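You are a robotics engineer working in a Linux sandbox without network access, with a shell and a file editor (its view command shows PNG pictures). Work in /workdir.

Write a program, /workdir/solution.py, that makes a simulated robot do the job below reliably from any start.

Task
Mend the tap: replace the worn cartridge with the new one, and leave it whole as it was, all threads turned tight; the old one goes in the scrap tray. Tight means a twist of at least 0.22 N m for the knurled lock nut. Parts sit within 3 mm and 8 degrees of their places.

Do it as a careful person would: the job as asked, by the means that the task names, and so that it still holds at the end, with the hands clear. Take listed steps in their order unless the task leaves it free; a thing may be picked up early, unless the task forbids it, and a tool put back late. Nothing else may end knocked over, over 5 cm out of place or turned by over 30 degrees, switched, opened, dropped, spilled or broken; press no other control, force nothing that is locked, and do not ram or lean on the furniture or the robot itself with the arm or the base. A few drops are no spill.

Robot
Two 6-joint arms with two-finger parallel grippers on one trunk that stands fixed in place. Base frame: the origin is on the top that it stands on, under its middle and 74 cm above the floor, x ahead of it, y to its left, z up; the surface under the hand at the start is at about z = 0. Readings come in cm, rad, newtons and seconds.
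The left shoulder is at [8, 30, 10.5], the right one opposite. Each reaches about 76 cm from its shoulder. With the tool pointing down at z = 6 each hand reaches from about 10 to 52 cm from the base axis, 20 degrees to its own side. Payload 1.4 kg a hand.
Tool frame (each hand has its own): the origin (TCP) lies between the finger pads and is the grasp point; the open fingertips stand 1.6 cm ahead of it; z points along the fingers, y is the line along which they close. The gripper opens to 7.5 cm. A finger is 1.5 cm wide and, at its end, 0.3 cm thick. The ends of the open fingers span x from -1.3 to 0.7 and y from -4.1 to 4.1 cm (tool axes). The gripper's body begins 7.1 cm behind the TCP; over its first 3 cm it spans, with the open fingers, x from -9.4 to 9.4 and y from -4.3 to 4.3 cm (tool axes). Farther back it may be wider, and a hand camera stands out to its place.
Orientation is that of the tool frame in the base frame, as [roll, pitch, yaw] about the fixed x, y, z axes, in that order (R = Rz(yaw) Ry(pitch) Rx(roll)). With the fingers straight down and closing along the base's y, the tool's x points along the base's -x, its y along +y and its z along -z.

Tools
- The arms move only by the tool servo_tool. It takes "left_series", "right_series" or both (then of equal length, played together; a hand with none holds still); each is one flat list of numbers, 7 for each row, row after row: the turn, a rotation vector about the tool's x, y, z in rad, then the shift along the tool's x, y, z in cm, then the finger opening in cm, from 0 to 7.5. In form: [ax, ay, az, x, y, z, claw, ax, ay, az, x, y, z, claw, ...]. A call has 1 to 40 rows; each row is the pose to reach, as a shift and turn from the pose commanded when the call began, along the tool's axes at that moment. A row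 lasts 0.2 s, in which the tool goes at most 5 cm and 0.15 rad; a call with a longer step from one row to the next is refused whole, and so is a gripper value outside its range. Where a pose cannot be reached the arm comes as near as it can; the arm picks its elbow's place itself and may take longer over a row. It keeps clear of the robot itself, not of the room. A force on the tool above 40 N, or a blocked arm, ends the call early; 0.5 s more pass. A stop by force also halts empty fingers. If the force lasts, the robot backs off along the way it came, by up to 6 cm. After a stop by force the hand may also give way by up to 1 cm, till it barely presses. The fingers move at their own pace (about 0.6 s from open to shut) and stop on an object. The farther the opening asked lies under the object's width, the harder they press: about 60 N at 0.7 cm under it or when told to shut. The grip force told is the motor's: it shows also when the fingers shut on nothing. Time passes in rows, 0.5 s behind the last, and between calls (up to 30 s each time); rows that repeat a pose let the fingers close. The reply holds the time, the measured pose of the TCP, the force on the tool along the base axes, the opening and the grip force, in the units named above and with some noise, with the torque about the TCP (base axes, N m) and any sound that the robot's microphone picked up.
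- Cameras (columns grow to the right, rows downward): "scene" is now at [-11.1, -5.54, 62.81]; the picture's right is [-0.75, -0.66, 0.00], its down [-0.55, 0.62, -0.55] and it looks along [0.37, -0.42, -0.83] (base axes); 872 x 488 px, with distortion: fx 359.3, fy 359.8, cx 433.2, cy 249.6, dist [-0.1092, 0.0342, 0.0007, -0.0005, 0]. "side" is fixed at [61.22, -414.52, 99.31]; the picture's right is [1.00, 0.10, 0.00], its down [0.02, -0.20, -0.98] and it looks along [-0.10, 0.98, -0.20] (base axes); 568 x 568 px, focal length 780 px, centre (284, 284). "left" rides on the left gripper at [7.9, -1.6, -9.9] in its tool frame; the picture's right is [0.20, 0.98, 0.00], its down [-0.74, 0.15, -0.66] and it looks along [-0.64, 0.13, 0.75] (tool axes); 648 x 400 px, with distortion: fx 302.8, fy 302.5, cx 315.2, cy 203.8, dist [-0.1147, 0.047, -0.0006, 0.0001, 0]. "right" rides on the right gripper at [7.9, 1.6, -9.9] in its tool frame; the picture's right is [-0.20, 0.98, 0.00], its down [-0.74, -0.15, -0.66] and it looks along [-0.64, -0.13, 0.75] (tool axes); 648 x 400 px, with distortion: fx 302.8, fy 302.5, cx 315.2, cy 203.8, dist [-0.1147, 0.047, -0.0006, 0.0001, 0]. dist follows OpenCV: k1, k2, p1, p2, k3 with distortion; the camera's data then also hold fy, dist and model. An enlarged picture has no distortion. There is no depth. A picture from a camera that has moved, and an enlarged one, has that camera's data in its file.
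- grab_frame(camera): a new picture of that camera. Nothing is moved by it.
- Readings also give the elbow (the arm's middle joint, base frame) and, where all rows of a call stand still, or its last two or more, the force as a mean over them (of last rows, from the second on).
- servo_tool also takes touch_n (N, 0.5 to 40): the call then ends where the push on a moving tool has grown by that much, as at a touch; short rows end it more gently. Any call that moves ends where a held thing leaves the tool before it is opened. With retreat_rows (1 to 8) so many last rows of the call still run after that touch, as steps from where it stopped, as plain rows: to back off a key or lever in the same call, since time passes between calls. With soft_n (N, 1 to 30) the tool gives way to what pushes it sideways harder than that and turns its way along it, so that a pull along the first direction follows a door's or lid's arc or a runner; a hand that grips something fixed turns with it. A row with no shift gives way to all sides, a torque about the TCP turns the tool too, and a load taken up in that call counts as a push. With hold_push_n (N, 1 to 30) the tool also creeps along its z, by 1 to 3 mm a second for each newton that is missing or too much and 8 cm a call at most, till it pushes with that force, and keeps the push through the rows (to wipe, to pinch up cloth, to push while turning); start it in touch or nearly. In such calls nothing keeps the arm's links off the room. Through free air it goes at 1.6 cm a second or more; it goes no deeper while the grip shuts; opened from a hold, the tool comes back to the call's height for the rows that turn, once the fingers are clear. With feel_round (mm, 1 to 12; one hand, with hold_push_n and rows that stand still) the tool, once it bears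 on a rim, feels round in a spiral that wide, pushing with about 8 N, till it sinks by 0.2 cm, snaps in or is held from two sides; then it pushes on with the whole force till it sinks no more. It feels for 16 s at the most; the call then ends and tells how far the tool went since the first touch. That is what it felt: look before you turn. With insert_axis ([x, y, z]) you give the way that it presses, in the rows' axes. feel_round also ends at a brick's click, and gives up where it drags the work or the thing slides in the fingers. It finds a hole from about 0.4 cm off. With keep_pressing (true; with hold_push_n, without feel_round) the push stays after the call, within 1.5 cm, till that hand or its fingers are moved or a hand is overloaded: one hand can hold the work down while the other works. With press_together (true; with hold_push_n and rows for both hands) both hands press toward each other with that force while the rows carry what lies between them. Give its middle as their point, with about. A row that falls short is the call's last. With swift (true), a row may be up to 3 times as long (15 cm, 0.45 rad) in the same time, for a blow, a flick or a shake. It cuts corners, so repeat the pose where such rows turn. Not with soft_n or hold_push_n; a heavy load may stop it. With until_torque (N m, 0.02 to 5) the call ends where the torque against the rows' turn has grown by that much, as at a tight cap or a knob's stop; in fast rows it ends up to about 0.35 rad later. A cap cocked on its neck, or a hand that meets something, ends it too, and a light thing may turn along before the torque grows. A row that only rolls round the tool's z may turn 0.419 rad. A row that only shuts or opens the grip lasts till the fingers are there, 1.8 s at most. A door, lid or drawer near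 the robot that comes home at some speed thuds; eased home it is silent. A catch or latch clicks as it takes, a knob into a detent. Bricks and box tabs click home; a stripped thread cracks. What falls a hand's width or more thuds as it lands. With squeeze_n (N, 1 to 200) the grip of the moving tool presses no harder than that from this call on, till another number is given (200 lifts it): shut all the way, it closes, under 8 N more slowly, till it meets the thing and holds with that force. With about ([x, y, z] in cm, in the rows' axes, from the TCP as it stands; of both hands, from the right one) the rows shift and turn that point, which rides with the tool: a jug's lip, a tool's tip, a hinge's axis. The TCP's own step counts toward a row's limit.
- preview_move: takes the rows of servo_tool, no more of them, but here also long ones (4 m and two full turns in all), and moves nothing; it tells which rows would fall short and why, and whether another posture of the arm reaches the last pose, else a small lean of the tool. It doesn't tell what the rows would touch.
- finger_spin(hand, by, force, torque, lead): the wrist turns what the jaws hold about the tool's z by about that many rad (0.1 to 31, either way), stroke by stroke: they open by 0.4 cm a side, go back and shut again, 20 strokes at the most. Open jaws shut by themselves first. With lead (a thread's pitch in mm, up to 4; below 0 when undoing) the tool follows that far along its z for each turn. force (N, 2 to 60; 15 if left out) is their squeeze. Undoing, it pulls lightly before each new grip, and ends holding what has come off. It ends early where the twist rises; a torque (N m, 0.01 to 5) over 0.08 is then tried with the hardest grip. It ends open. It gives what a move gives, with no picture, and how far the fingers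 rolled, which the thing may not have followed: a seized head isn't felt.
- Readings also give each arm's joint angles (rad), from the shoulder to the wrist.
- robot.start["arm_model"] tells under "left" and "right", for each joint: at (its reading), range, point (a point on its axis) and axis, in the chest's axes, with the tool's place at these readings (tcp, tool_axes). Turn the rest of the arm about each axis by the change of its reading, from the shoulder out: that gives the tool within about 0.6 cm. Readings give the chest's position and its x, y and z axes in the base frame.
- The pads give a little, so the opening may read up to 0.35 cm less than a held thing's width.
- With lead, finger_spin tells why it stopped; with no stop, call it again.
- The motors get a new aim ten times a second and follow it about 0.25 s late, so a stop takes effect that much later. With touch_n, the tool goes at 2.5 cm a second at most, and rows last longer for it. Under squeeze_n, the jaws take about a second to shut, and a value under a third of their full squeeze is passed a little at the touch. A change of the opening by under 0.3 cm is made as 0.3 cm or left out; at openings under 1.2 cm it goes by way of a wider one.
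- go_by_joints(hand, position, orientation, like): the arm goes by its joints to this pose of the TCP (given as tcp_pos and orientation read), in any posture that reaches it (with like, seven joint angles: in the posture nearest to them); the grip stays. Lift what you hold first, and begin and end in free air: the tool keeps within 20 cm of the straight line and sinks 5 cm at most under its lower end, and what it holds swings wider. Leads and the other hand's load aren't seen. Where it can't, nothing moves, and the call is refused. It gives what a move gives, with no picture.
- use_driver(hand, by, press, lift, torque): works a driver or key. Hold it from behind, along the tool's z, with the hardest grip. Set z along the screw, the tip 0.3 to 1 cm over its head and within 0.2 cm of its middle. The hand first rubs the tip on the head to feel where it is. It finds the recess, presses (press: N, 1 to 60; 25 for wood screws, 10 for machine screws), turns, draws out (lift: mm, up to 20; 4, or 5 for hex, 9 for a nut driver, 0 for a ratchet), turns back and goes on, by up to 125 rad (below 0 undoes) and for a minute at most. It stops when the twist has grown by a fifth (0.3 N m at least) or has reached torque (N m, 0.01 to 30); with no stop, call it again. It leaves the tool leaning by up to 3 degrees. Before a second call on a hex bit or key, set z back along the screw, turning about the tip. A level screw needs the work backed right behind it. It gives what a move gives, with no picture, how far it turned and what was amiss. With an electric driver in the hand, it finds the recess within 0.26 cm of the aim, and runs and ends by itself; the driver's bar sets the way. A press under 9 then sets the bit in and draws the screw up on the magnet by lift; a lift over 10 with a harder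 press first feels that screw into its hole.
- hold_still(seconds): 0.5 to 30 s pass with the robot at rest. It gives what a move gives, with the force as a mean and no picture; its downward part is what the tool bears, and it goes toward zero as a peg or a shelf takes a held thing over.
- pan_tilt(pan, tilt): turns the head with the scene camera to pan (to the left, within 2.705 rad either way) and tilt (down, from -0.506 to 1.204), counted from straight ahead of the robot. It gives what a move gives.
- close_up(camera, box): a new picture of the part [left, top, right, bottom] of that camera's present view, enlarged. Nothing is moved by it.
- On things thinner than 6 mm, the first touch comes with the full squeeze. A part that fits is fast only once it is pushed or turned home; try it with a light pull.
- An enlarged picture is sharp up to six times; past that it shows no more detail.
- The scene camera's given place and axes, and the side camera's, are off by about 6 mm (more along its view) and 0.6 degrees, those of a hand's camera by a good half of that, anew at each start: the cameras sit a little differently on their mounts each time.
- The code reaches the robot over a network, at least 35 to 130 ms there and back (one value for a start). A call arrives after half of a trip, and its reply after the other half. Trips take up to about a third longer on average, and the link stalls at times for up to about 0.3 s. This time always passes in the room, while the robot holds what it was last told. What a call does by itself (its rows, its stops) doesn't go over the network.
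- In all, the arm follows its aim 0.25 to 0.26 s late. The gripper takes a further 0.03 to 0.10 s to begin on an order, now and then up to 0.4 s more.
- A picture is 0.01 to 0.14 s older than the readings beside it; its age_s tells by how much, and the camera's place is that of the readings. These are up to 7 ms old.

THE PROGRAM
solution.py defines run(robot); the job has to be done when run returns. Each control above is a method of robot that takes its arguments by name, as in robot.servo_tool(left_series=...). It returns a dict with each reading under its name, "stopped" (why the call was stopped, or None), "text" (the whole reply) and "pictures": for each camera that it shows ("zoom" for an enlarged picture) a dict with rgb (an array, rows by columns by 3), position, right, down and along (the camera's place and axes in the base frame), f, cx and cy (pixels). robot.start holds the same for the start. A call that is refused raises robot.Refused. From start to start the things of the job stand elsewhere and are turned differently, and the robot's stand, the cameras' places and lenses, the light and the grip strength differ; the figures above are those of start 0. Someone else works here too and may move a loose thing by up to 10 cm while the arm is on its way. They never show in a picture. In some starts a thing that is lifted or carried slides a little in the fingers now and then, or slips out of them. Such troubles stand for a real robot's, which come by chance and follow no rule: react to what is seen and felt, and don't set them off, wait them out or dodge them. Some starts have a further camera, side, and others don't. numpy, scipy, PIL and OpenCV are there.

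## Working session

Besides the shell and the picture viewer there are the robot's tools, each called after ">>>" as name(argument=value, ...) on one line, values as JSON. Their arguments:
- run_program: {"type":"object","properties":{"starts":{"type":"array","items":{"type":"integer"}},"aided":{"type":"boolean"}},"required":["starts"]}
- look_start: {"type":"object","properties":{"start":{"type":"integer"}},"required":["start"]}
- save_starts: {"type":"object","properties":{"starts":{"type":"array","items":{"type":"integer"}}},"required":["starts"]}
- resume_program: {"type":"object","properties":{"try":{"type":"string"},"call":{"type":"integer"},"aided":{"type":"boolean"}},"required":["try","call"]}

Start 0 reads:
time: 0.0
left_tcp_pos: [39.96, 29.7, 13.02]
left_orientation: [-3.135, 0.009, -3.133]
left_wrist_force: [-0.6, -0.4, -0.3]
left_ft_torque: [-0.04, -0.02, 0.05]
left_gripper_width: 7.49
left_finger_force: 0.1
left_joint angles: [0.003, 0.431, 0.0, 1.276, 1.426, 1.564, 0.012]
left_elbow: [19.09, 29.89, 34.53]
right_tcp_pos: [39.93, -29.68, 13.07]
right_orientation: [3.133, 0.007, 3.135]
right_wrist_force: [-0.7, -0.6, -0.3]
right_ft_torque: [0.02, 0.0, 0.02]
right_gripper_width: 7.49
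right_finger_force: 0.1
right_joint angles: [0.003, 0.435, 0.0, 1.271, 1.429, 1.562, 0.01]
right_elbow: [19.11, -29.93, 34.51]
chest position: [0.0, 0.0, 10.5]
chest axes: [[1.0, 0.0, 0.0], [0.0, 1.0, 0.0], [0.0, 0.0, 1.0]]
head pan, tilt: [-0.846, 0.983]
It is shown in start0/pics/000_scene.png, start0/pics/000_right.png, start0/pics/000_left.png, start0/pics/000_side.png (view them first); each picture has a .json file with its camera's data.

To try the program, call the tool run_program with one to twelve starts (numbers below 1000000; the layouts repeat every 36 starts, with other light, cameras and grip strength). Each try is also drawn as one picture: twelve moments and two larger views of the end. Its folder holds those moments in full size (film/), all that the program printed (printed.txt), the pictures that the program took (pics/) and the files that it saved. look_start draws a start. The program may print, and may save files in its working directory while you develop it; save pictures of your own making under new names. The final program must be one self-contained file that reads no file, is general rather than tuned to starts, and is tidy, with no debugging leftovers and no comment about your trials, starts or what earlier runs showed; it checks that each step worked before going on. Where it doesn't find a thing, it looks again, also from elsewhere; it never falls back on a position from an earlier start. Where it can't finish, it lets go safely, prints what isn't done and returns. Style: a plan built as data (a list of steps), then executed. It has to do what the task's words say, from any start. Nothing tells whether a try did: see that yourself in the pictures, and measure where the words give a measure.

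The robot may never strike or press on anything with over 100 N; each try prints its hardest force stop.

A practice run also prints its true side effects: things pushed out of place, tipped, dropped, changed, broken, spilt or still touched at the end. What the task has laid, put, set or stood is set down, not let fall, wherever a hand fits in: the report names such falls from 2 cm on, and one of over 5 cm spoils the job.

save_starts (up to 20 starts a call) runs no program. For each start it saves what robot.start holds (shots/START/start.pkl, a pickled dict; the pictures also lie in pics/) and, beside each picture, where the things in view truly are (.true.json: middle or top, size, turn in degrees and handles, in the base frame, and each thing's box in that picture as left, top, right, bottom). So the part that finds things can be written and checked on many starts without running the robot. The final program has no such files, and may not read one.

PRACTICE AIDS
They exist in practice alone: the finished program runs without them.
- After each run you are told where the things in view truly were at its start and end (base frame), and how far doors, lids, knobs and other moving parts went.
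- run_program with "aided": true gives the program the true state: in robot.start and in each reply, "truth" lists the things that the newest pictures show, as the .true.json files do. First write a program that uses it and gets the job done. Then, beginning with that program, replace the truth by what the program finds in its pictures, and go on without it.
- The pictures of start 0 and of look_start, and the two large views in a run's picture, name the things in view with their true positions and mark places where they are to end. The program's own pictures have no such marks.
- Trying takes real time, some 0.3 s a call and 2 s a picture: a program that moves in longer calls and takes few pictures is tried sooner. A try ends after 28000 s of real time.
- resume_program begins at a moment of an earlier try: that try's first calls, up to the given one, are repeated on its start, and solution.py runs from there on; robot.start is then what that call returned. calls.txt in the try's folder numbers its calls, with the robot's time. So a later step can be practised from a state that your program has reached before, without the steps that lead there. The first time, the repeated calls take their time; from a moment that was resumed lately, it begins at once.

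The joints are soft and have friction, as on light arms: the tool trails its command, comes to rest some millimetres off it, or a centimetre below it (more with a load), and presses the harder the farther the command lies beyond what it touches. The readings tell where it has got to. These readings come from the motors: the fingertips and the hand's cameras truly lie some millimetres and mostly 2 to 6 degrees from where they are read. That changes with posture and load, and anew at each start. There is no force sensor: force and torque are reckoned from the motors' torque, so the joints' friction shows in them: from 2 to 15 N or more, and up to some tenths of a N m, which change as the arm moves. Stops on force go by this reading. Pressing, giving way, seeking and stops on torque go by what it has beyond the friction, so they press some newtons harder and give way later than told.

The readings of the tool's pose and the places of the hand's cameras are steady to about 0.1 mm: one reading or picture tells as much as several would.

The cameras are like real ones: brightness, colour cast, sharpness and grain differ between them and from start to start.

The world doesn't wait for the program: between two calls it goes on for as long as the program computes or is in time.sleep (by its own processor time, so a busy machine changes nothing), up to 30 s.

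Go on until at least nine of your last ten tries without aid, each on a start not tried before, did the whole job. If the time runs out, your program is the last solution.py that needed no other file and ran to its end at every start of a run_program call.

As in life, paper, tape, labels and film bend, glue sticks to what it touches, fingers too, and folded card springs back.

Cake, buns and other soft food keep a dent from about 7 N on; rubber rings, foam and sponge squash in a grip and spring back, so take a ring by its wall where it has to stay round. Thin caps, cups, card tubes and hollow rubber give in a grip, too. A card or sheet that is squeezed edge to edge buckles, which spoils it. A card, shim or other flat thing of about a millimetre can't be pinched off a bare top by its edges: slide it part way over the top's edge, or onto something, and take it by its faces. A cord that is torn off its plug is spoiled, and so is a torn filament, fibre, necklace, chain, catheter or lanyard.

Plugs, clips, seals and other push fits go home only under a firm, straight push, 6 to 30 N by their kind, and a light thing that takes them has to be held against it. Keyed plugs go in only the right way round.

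```bash
cd /workdir; ls -laR . | head -50; for f in start0/pics/*.json; do echo $f; cat $f; echo; done; nproc; free -g; python3 -c "import cv2, scipy, numpy; print(cv2.__version__, scipy.__version__, numpy.__version__)"; python3 --version
```

```text
.:
total 16
drwxr-xr-x  4 agent agent 4096 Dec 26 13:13 .
drwxr-xr-x 22 root  root  4096 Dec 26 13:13 ..
drwxr-xr-x  2 agent agent 4096 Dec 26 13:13 pics
drwxr-xr-x  3 agent agent 4096 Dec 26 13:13 start0

./pics:
total 8
drwxr-xr-x 2 agent agent 4096 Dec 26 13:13 .
drwxr-xr-x 4 agent agent 4096 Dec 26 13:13 ..

./start0:
total 12
drwxr-xr-x 3 agent agent 4096 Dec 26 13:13 .
drwxr-xr-x 4 agent agent 4096 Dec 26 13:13 ..
drwxr-xr-x 2 agent agent 4096 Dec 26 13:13 pics

./start0/pics:
total 1588
drwxr-xr-x 2 agent agent   4096 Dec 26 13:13 .
drwxr-xr-x 3 agent agent   4096 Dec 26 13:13 ..
-rw-r--r-- 1 agent agent    273 Jan  1  1970 000_left.json
-rw-r--r-- 1 agent agent 290206 Jan  1  1970 000_left.png
-rw-r--r-- 1 agent agent    275 Jan  1  1970 000_right.json
-rw-r--r-- 1 agent agent 319225 Jan  1  1970 000_right.png
-rw-r--r-- 1 agent agent    275 Jan  1  1970 000_scene.json
-rw-r--r-- 1 agent agent 605753 Jan  1  1970 000_scene.png
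-rw-r--r-- 1 agent agent    195 Jan  1  1970 000_side.json
-rw-r--r-- 1 agent agent 382604 Jan  1  1970 000_side.png
start0/pics/000_left.json
{"position": [32.01, 27.99, 22.93], "right": [-0.2119, 0.9772, -0.0056], "down": [0.7323, 0.1626, 0.6613], "along": [0.6471, 0.136, -0.7501], "f": 302.8, "cx": 315.2, "cy": 203.8, "fy": 302.5, "dist": [-0.1147, 0.047, -0.0006, 0.0001, 0], "model": "radial", "age_s": 0.022}
start0/pics/000_right.json
{"position": [31.93, -28.04, 22.95], "right": [0.2092, 0.9779, 0.0119], "down": [0.7344, -0.1651, 0.6583], "along": [0.6457, -0.1289, -0.7526], "f": 302.8, "cx": 315.2, "cy": 203.8, "fy": 302.5, "dist": [-0.1147, 0.047, -0.0006, 0.0001, 0], "model": "radial", "age_s": 0.043}
start0/pics/000_scene.json
{"position": [-11.1, -5.54, 62.81], "right": [-0.7493, -0.6623, 0.0], "down": [-0.5512, 0.6236, -0.5543], "along": [0.3671, -0.4153, -0.8323], "f": 359.3, "cx": 433.2, "cy": 249.6, "fy": 359.8, "dist": [-0.1092, 0.0342, 0.0007, -0.0005, 0], "model": "radial", "age_s": 0.036}
start0/pics/000_side.json
{"position": [61.22, -414.52, 99.31], "right": [0.9952, 0.0979, 0.0], "down": [0.0193, -0.1959, -0.9804], "along": [-0.096, 0.9757, -0.1968], "f": 780.3, "cx": 284.0, "cy": 284.0, "age_s": 0.038}
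2
               total        used        free      shared  buff/cache   available
Mem:               3           0           3           0           0           3
Swap:              0           0           0
4.12.0 1.16.1 2.3.5
Python 3.13.15
```

View /workdir/start0/pics/000_scene.png

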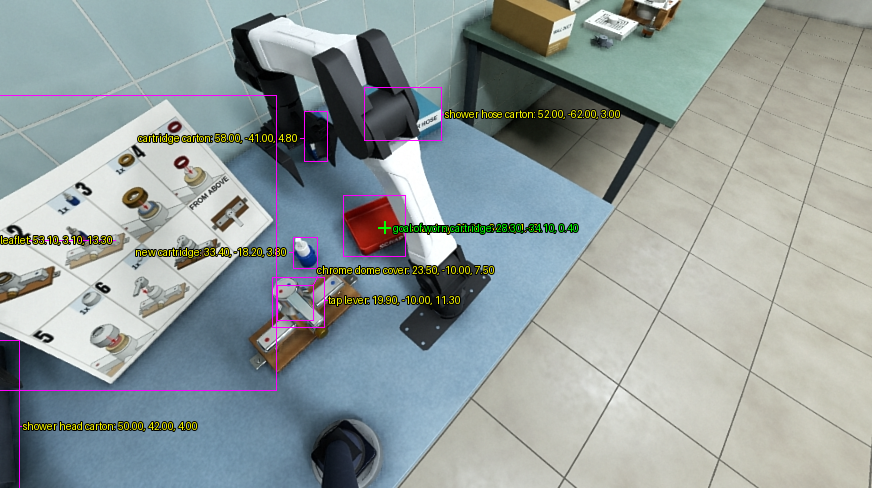

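View /workdir/start0/pics/000_right.png

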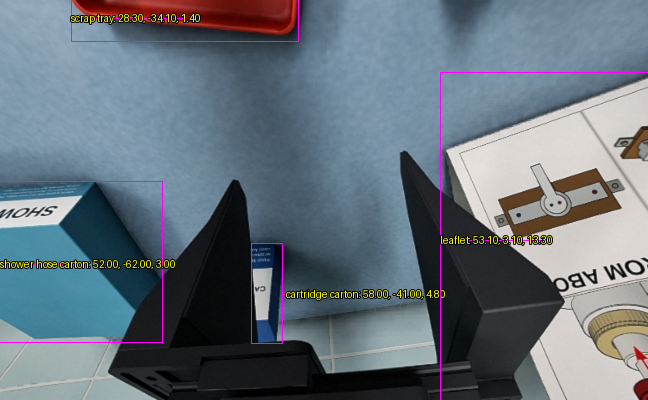

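View /workdir/start0/pics/000_left.png

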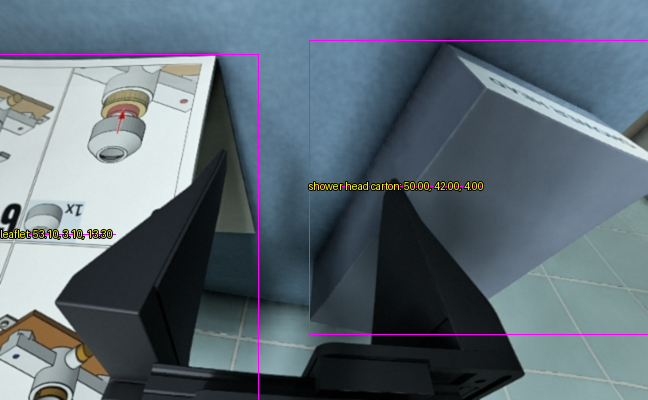

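View /workdir/start0/pics/000_side.png

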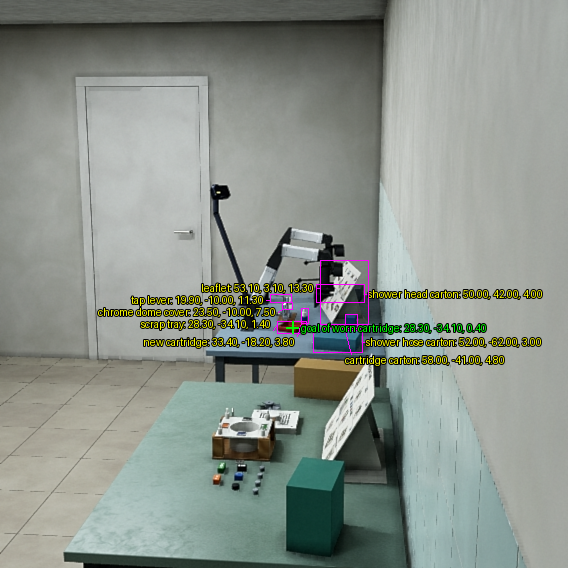

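>>> save_starts(starts=[0,1,2,3,4,5,6,7,8,9,10,11,12,13,14,15,16,17,18,19])

```text
shots/0: start.pkl, pics/000_scene.true.json, pics/000_right.true.json, pics/000_left.true.json, pics/000_side.true.json
shots/1: start.pkl, pics/000_scene.true.json, pics/000_right.true.json, pics/000_left.true.json, pics/000_side.true.json
shots/2: start.pkl, pics/000_scene.true.json, pics/000_right.true.json, pics/000_left.true.json, pics/000_side.true.json
shots/3: start.pkl, pics/000_scene.true.json, pics/000_right.true.json, pics/000_left.true.json
shots/4: start.pkl, pics/000_scene.true.json, pics/000_right.true.json, pics/000_left.true.json, pics/000_side.true.json
shots/5: start.pkl, pics/000_scene.true.json, pics/000_right.true.json, pics/000_left.true.json, pics/000_side.true.json
shots/6: start.pkl, pics/000_scene.true.json, pics/000_right.true.json, pics/000_left.true.json
shots/7: start.pkl, pics/000_scene.true.json, pics/000_right.true.json, pics/000_left.true.json, pics/000_side.true.json
shots/8: start.pkl, pics/000_scene.true.json, pics/000_right.true.json, pics/000_left.true.json, pics/000_side.true.json
shots/9: start.pkl, pics/000_scene.true.json, pics/000_right.true.json, pics/000_left.true.json
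shots/10: start.pkl, pics/000_scene.true.json, pics/000_right.true.json, pics/000_left.true.json, pics/000_side.true.json
shots/11: start.pkl, pics/000_scene.true.json, pics/000_right.true.json, pics/000_left.true.json, pics/000_side.true.json
shots/12: start.pkl, pics/000_scene.true.json, pics/000_right.true.json, pics/000_left.true.json, pics/000_side.true.json
shots/13: start.pkl, pics/000_scene.true.json, pics/000_right.true.json, pics/000_left.true.json, pics/000_side.true.json
shots/14: start.pkl, pics/000_scene.true.json, pics/000_right.true.json, pics/000_left.true.json, pics/000_side.true.json
shots/15: start.pkl, pics/000_scene.true.json, pics/000_right.true.json, pics/000_left.true.json, pics/000_side.true.json
shots/16: start.pkl, pics/000_scene.true.json, pics/000_right.true.json, pics/000_left.true.json, pics/000_side.true.json
shots/17: start.pkl, pics/000_scene.true.json, pics/000_right.true.json, pics/000_left.true.json, pics/000_side.true.json
shots/18: start.pkl, pics/000_scene.true.json, pics/000_right.true.json, pics/000_left.true.json, pics/000_side.true.json
shots/19: start.pkl, pics/000_scene.true.json, pics/000_right.true.json, pics/000_left.true.json, pics/000_side.true.json
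```

```bash
cd /workdir; cat > solution.py <<'EOF'
import numpy as np, pickle
from PIL import Image
def run(robot):
    s=robot.start
    for k,v in s.items():
        if k!='pictures': print(k, v)
    print(dir(robot))
    r=robot.close_up(camera='scene', box=[230,250,380,390])
    print({k:v for k,v in r.items() if k!='pictures'})
    print({k:v for k,v in r['pictures']['zoom'].items() if k!='rgb'}, r['pictures']['zoom']['rgb'].shape)
    r=robot.close_up(camera='scene', box=[275,225,335,280])
    r=robot.pan_tilt(pan=0.1,tilt=0.7)
    print(r['text'])
    r=robot.grab_frame(camera='scene')
    r=robot.close_up(camera='scene', box=[300,120,570,330])
    r=robot.close_up(camera='scene', box=[300,140,440,240])
    r=robot.close_up(camera='scene', box=[430,140,570,240])
    r=robot.close_up(camera='scene', box=[300,220,440,320])
    r=robot.close_up(camera='scene', box=[430,220,570,320])
EOF
```

```text
(no output)
```

>>> run_program(starts=[0], aided=true)

```text
start 0: the program ran to its end; ended at 3 s after 9 calls; force stops 0; side effects: none; picture: runs/002_start0/film.png
truly, at the start (base frame, cm): new cartridge middle [33.4, -18.2, 3.8], turned 48.0 degrees; chrome dome cover middle [23.5, -10.0, 7.5], turned -90.0 degrees; tap lever middle [19.9, -10.0, 11.3], turned -90.0 degrees; scrap tray top [28.3, -34.1, 0.4], turned -109.0 degrees; scrap tray middle [28.3, -34.1, 1.4], turned -109.0 degrees; shower head carton middle [50.0, 42.0, 4.0], turned -99.0 degrees; cartridge carton middle [58.0, -41.0, 4.8], turned -99.0 degrees; leaflet middle [53.1, 3.1, 13.3], turned -79.0 degrees; shower hose carton middle [52.0, -62.0, 3.0], turned -99.0 degrees
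truly, at the end (base frame, cm): new cartridge middle [33.4, -18.2, 3.8], turned 48.0 degrees; chrome dome cover middle [23.5, -10.0, 7.5], turned -90.0 degrees; tap lever middle [19.9, -10.0, 11.3], turned -90.0 degrees; scrap tray top [28.3, -34.1, 0.4], turned -109.0 degrees; scrap tray middle [28.3, -34.1, 1.4], turned -109.0 degrees; shower head carton middle [50.0, 42.0, 4.0], turned -99.0 degrees; cartridge carton middle [58.0, -41.0, 4.8], turned -99.0 degrees; leaflet middle [53.1, 3.1, 13.3], turned -79.0 degrees; shower hose carton middle [52.0, -62.0, 3.0], turned -99.0 degrees
__module__', '__ne__', '__new__', '__reduce__', '__reduce_ex__', '__repr__', '__setattr__', '__sizeof__', '__static_attributes__', '__str__', '__subclasshook__', '__weakref__', '_answer', '_n', 'start']
{'stopped': None, 'text': '3.33 times; it has an f, cx and cy of its own', '3.33 times; it has an f, cx and cy of its own': '', 'truth': [{'name': 'new cartridge', 'centre': [33.4, -18.2, 3.8], 'size': [4.1, 3.5, 7.6], 'yaw': 48.0, 'tilt': 0, 'foot_top_z': [0.0, 7.6]}, {'name': 'chrome dome cover', 'centre': [23.5, -10.0, 7.5], 'size': [5.6, 5.6, 3.3], 'yaw': -90.0, 'tilt': 0, 'foot_top_z': [5.8, 9.1]}, {'name': 'tap lever', 'centre': [19.9, -10.0, 11.3], 'size': [4.2, 11.4, 3.8], 'yaw': -90.0, 'tilt': 0, 'foot_top_z': [9.3, 13.2]}, {'name': 'scrap tray', 'top': [28.3, -34.1, 0.4], 'size': [12.0, 10.0], 'yaw': -109.0}, {'name': 'scrap tray', 'centre': [28.3, -34.1, 1.4], 'size': [13.0, 11.0, 2.8], 'yaw': -109.0, 'tilt': 0, 'foot_top_z': [0.0, 2.8]}, {'name': 'shower head carton', 'centre': [50.0, 42.0, 4.0], 'size': [14.0, 27.0, 8.0], 'yaw': -99.0, 'tilt': 0, 'foot_top_z': [0.0, 8.0]}, {'name': 'cartridge carton', 'centre': [58.0, -41.0, 4.8], 'size': [6.0, 5.0, 9.5], 'yaw': -99.0, 'tilt':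 0, 'foot_top_z': [0.0, 9.5]}, {'name': 'leaflet', 'centre': [53.1, 3.1, 13.3], 'size': [42.0, 19.3, 26.5], 'yaw': -79.0, 'tilt': 0, 'foot_top_z': [0.0, 26.5]}, {'name': 'shower hose carton', 'centre': [52.0, -62.0, 3.0], 'size': [17.0, 20.0, 6.0], 'yaw': -99.0, 'tilt': 0, 'foot_top_z': [0.0, 6.0]}]}
{'position': array([-11.1 ,  -5.54,  62.81]), 'right': array([-0.7493, -0.6623,  0.    ]), 'down': array([-0.5512,  0.6236, -0.5543]), 'along': array([ 0.3671, -0.4153, -0.8323]), 'f': 1194.8, 'cx': 878.6, 'cy': -1.3, 'age_s': 0.022} (487, 872, 3)
time: 2.1
left_tcp_pos: [39.96, 29.7, 13.02]
left_orientation: [-3.135, 0.009, -3.133]
left_wrist_force: [-0.7, 0.6, -0.1]
left_ft_torque: [-0.01, -0.01, -0.01]
left_gripper_width: 7.49
left_finger_force: 0.1
left_joint angles: [0.003, 0.431, 0.0, 1.276, 1.426, 1.564, 0.012]
left_elbow: [19.0, 29.89, 34.5]
right_tcp_pos: [39.94, -29.66, 13.07]
right_orientation: [3.133, 0.007, 3.135]
right_wrist_force: [-0.3, -0.6, -0.6]
right_ft_torque: [0.01, 0.01, -0.01]
right_gripper_width: 7.49
right_finger_force: 0.1
right_joint angles: [0.003, 0.435, 0.0, 1.271, 1.429, 1.562, 0.01]
right_elbow: [19.11, -29.93, 34.51]
chest position: [0.0, 0.0, 10.5]
chest axes: [[1.0, 0.0, 0.0], [0.0, 1.0, 0.0], [0.0, 0.0, 1.0]]
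head pan, tilt: [0.099, 0.698]
```

```bash
cd /workdir; ls -R runs | head -60; cat runs/002_start0/printed.txt | cut -c1-2500; cat runs/002_start0/calls.txt
```

```text
runs:
002_start0

runs/002_start0:
calls.txt
film
film.png
pics
printed.txt
solution.py

runs/002_start0/film:
00_0s.png
01_0s.png
02_0s.png
03_2s.png
04_2s.png
05_2s.png
06_2s.png
07_2s.png
08_2s.png
09_3s.png
10_3s.png
11_3s.png

runs/002_start0/pics:
000_left.json
000_left.png
000_right.json
000_right.png
000_scene.json
000_scene.png
000_side.json
000_side.png
001_zoom.json
001_zoom.png
002_zoom.json
002_zoom.png
004_scene.json
004_scene.png
005_zoom.json
005_zoom.png
006_zoom.json
006_zoom.png
007_zoom.json
007_zoom.png
008_zoom.json
008_zoom.png
009_zoom.json
009_zoom.png
stopped None
text time: 0.0
left_tcp_pos: [39.96, 29.7, 13.02]
left_orientation: [-3.135, 0.009, -3.133]
left_wrist_force: [-0.6, -0.4, -0.3]
left_ft_torque: [-0.04, -0.02, 0.05]
left_gripper_width: 7.49
left_finger_force: 0.1
left_joint angles: [0.003, 0.431, 0.0, 1.276, 1.426, 1.564, 0.012]
left_elbow: [19.09, 29.89, 34.53]
right_tcp_pos: [39.93, -29.68, 13.07]
right_orientation: [3.133, 0.007, 3.135]
right_wrist_force: [-0.7, -0.6, -0.3]
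right_ft_torque: [0.02, 0.0, 0.02]
right_gripper_width: 7.49
right_finger_force: 0.1
right_joint angles: [0.003, 0.435, 0.0, 1.271, 1.429, 1.562, 0.01]
right_elbow: [19.11, -29.93, 34.51]
chest position: [0.0, 0.0, 10.5]
chest axes: [[1.0, 0.0, 0.0], [0.0, 1.0, 0.0], [0.0, 0.0, 1.0]]
head pan, tilt: [-0.846, 0.983]
time 0.0
left_tcp_pos [39.96, 29.7, 13.02]
left_orientation [-3.135, 0.009, -3.133]
left_wrist_force [-0.6, -0.4, -0.3]
left_ft_torque [-0.04, -0.02, 0.05]
left_gripper_width 7.49
left_finger_force 0.1
left_joint angles [0.003, 0.431, 0.0, 1.276, 1.426, 1.564, 0.012]
left_elbow [19.09, 29.89, 34.53]
right_tcp_pos [39.93, -29.68, 13.07]
right_orientation [3.133, 0.007, 3.135]
right_wrist_force [-0.7, -0.6, -0.3]
right_ft_torque [0.02, 0.0, 0.02]
right_gripper_width 7.49
right_finger_force 0.1
right_joint angles [0.003, 0.435, 0.0, 1.271, 1.429, 1.562, 0.01]
right_elbow [19.11, -29.93, 34.51]
chest position [0.0, 0.0, 10.5]
chest axes [[1.0, 0.0, 0.0], [0.0, 1.0, 0.0], [0.0, 0.0, 1.0]]
head pan, tilt [-0.846, 0.983]
truth [{'name': 'new cartridge', 'centre': [33.4, -18.2, 3.8], 'size': [4.1, 3.5, 7.6], 'yaw': 48.0, 'tilt': 0, 'foot_top_z': [0.0, 7.6]}, {'name': 'chrome dome cover', 'centre': [23.5, -10.0, 7.5], 'size': [5.6, 5.6, 3.3], 'yaw': -90.0, 'tilt': 0, 'foot_top_z': [5.8, 9.1]}, {'name': 'tap lever', 'centre': [19.9, -10.0, 11.3], 'size': [4.2, 11.4, 3.8], 'yaw': -90.0, 'tilt': 0, 'foot_top_z': [9.3, 13.2]}, {'name': 'scrap tray', 'top': [28.3, -34.1, 0.4], 'size': [12.0, 10.0], 'yaw': -109.0}, {'name': 'scrap tray', 'centre': [28.3, -34.1, 1.4], 'size': [13.0, 11.0, 2.8], 'yaw': -109.0, 'tilt': 0, 'foot_top_z': [0.0, 2.8]}, {'name': 'shower head carton', 'centre': [50.0, 42.0, 4.0], 'size': [14.0, 27.0, 8.0], 'yaw': -99.0, 'tilt': 0, 'foot_top_z': [0.0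, 8.0]}, {'name': 'cartridge carton', 'centre': [58.0, -41.0, 4.8], 'size': [6.0, 5.0, 9.5], 'yaw': -99.0, 'tilt': 0, 'foot_top_z': [0.0, 9.5]}, {'name': 'leaflet', 'centre': [53.1, 3.1, 13.3], 'size': [42.0, 19.3, 26.5], 'yaw': -79.0, 'tilt': 0, 'foot_top_z': [0.0, 26.5]}, {'name': 'shower hose carton', 'centre': [52.0, -62.0, 3.0], 'size': [17.0, 20.0, 6.0], 'yaw': -99.0, 'tilt': 0, 'foot_top_z': [0.0, 6.0]}]
arm_model {'left': {'at': [0.00384, 0.43197, 0.0, 1.27514, 1.42541, 1.56416, 0.01274], 'range': [[-2.58309, 3.01942], [-1.53589, 2.05949], [0.0, 0.0], [0.03491, 3.05433], [-1.53589, 1.53589], [0.03491, 3.10669], [-2.05949, 2.05949]], 'point': [[6.0, 30.0, -4.09], [8.0, 29.99, 0.0], [8.0, 29.99, 0.0], [19.05, 29.95, 23.98], [44.14, 29.85, 26.6], [48.16, 29.84, 19.23], [44.24, 29.83, 15.67]], 'axis': [[0.0, 0.0, -1.0], [0.0038, 1.0, 0.0], [0.0, 0.0, 0.0], [0.0038, 1.0, 0.0], [0.0038, 1.0, 0.0], [1.0, -0.0038, 0.0092], [-0.0091, 0.0067, 0.9999]], 'slides': [False, False, False, False, False, False, False], 'tcp': [39.96, 29.7, 2.53], 'tool_axes': [[-0.9999, -0.0089, -0.0091], [-0.0088, 0.9999, -0.0068], [0.0091, -0.0067, -0.9999]]}, 'right': {'at': [0.00419, 0.43389, 0.0, 1.2713, 1.4296, 1.56207, 0.01082], 'range': [[-2.58309, 3.01942], [-1.53589, 2.05949], [0.0, 0.0], [0.03491, 3.05433], [-1.53589, 1.53589], [0.03491, 3.10669], [-2.05949, 2.05949]], 'point': [[6.0, -30.0, -4.09], [8.0, -29.99, 0.0], [8.0, -29.99, 0.0], [19.1, -29.94, 23.96], [44.18, -29.84, 26.62], [48.18, -29.83, 19.25], [44.26, -29.81, 15.69]], 'axis': [[0.0, 0.0, 1.0], [-0.0041, 1.0, 0.0], [0.0, 0.0, 0.0], [-0.0041, 1.0, 0.0], [-0.0041, 1.0, 0.0], [-1.0, -0.0041, -0.0067], [0.0067, 0.0088, -0.9999]], 'slides': [False, False, False, False, False, False, False], 'tcp': [39.94, -29.67, 2.56], 'tool_axes':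 [[-1.0, 0.0068, -0.0066], [0.0067, 0.9999, 0.0089], [0.0067, 0.0088, -0.9999]]}}
['Refused', '__class__', '__delattr__', '__dict__', '__dir__', '__doc__', '__eq__', '__firstlineno__', '__format__', '__ge__', '__getattr__', '__getattribute__', '__getstate__', '__gt__', '__hash__', '__init__', '__init_subclass__', '__le__', '__lt__', '__module__', '__ne__', '__new__', '__reduce__', '__reduce_ex__', '__repr__', '__setattr__', '__sizeof__', '__static_attributes__', '__str__', '__subclasshook__', '__weakref__', '_answer', '_n', 'start']
{'stopped': None, 'text': '3.33 times; it has an f, cx and cy of its own', '3.33 times; it has an f, cx and cy of its own': '', 'truth': [{'name': 'new cartridge', 'centre': [33.4, -18.2, 3.8], 'size': [4.1, 3.5, 7.6], 'yaw': 48.0, 'tilt': 0, 'foot_top_z': [0.0, 7.6]}, {'name': 'chrome dome cover', 'centre': [23.5, -10.0, 7.5], 'size': [5.6, 5.6, 3.3], 'yaw': -90.0, 'tilt': 0, 'foot_top_z': [5.8, 9.1]}, {'name': 'tap lever', 'centre': [19.9, -10.0, 11.3], 'size': [4.2, 11.4, 3.8], 'yaw': -90.0, 'tilt': 0, 'foot_top_z': [9.3, 13.2]}, {'name': 'scrap tray', 'top': [28.3, -34.1, 0.4], 'size': [12.0, 10.0], 'yaw': -109.0}, {'name': 'scrap tray', 'centre': [28.3, -34.1, 1.4], 'size': [13.0, 11.0, 2.8], 'yaw': -109.0, 'tilt': 0, 'foot_top_z': [0.0, 2.8]}, {'name': 'shower head carton', 'centre': [50.0, 42.0, 4.0], 'size': [14.0, 27.0, 8.0], 'yaw': -99.0, 'tilt': 0, 'foot_top_z': [0.0, 8.0]}, {'name': 'cartridge carton', 'centre': [58.0, -41.0, 4.8], 'size': [6.0, 5.0, 9.5], 'yaw': -99.0, 'tilt': 0, 'foot_top_z': [0.0, 9.5]}, {'name': 'leaflet', 'centre': [53.1, 3.1, 13.3], 'size': [42.0, 19.3, 26.5], 'yaw': -79.0, 'tilt': 0, 'foot_top_z': [0.0, 26.5]}, {'name': 'shower hose carton', 'centre': [52.0, -62.0, 3.0], 'size': [17.0, 20.0, 6.0], 'yaw': -99.0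, 'tilt': 0, 'foot_top_z': [0.0, 6.0]}]}
{'position': array([-11.1 ,  -5.54,  62.81]), 'right': array([-0.7493, -0.6623,  0.    ]), 'down': array([-0.5512,  0.6236, -0.5543]), 'along': array([ 0.3671, -0.4153, -0.8323]), 'f': 1194.8, 'cx': 878.6, 'cy': -1.3, 'age_s': 0.022} (487, 872, 3)
time: 2.1
left_tcp_pos: [39.96, 29.7, 13.02]
left_orientation: [-3.135, 0.009, -3.133]
left_wrist_force: [-0.7, 0.6, -0.1]
left_ft_torque: [-0.01, -0.01, -0.01]
left_gripper_width: 7.49
left_finger_force: 0.1
left_joint angles: [0.003, 0.431, 0.0, 1.276, 1.426, 1.564, 0.012]
left_elbow: [19.0, 29.89, 34.5]
right_tcp_pos: [39.94, -29.66, 13.07]
right_orientation: [3.133, 0.007, 3.135]
right_wrist_force: [-0.3, -0.6, -0.6]
right_ft_torque: [0.01, 0.01, -0.01]
right_gripper_width: 7.49
right_finger_force: 0.1
right_joint angles: [0.003, 0.435, 0.0, 1.271, 1.429, 1.562, 0.01]
right_elbow: [19.11, -29.93, 34.51]
chest position: [0.0, 0.0, 10.5]
chest axes: [[1.0, 0.0, 0.0], [0.0, 1.0, 0.0], [0.0, 0.0, 1.0]]
head pan, tilt: [0.099, 0.698]
1 0.1 s close_up
2 0.3 s close_up
3 2.1 s pan_tilt
4 2.2 s grab_frame
5 2.4 s close_up
6 2.6 s close_up
7 2.7 s close_up
8 2.9 s close_up
9 3.1 s close_up
```

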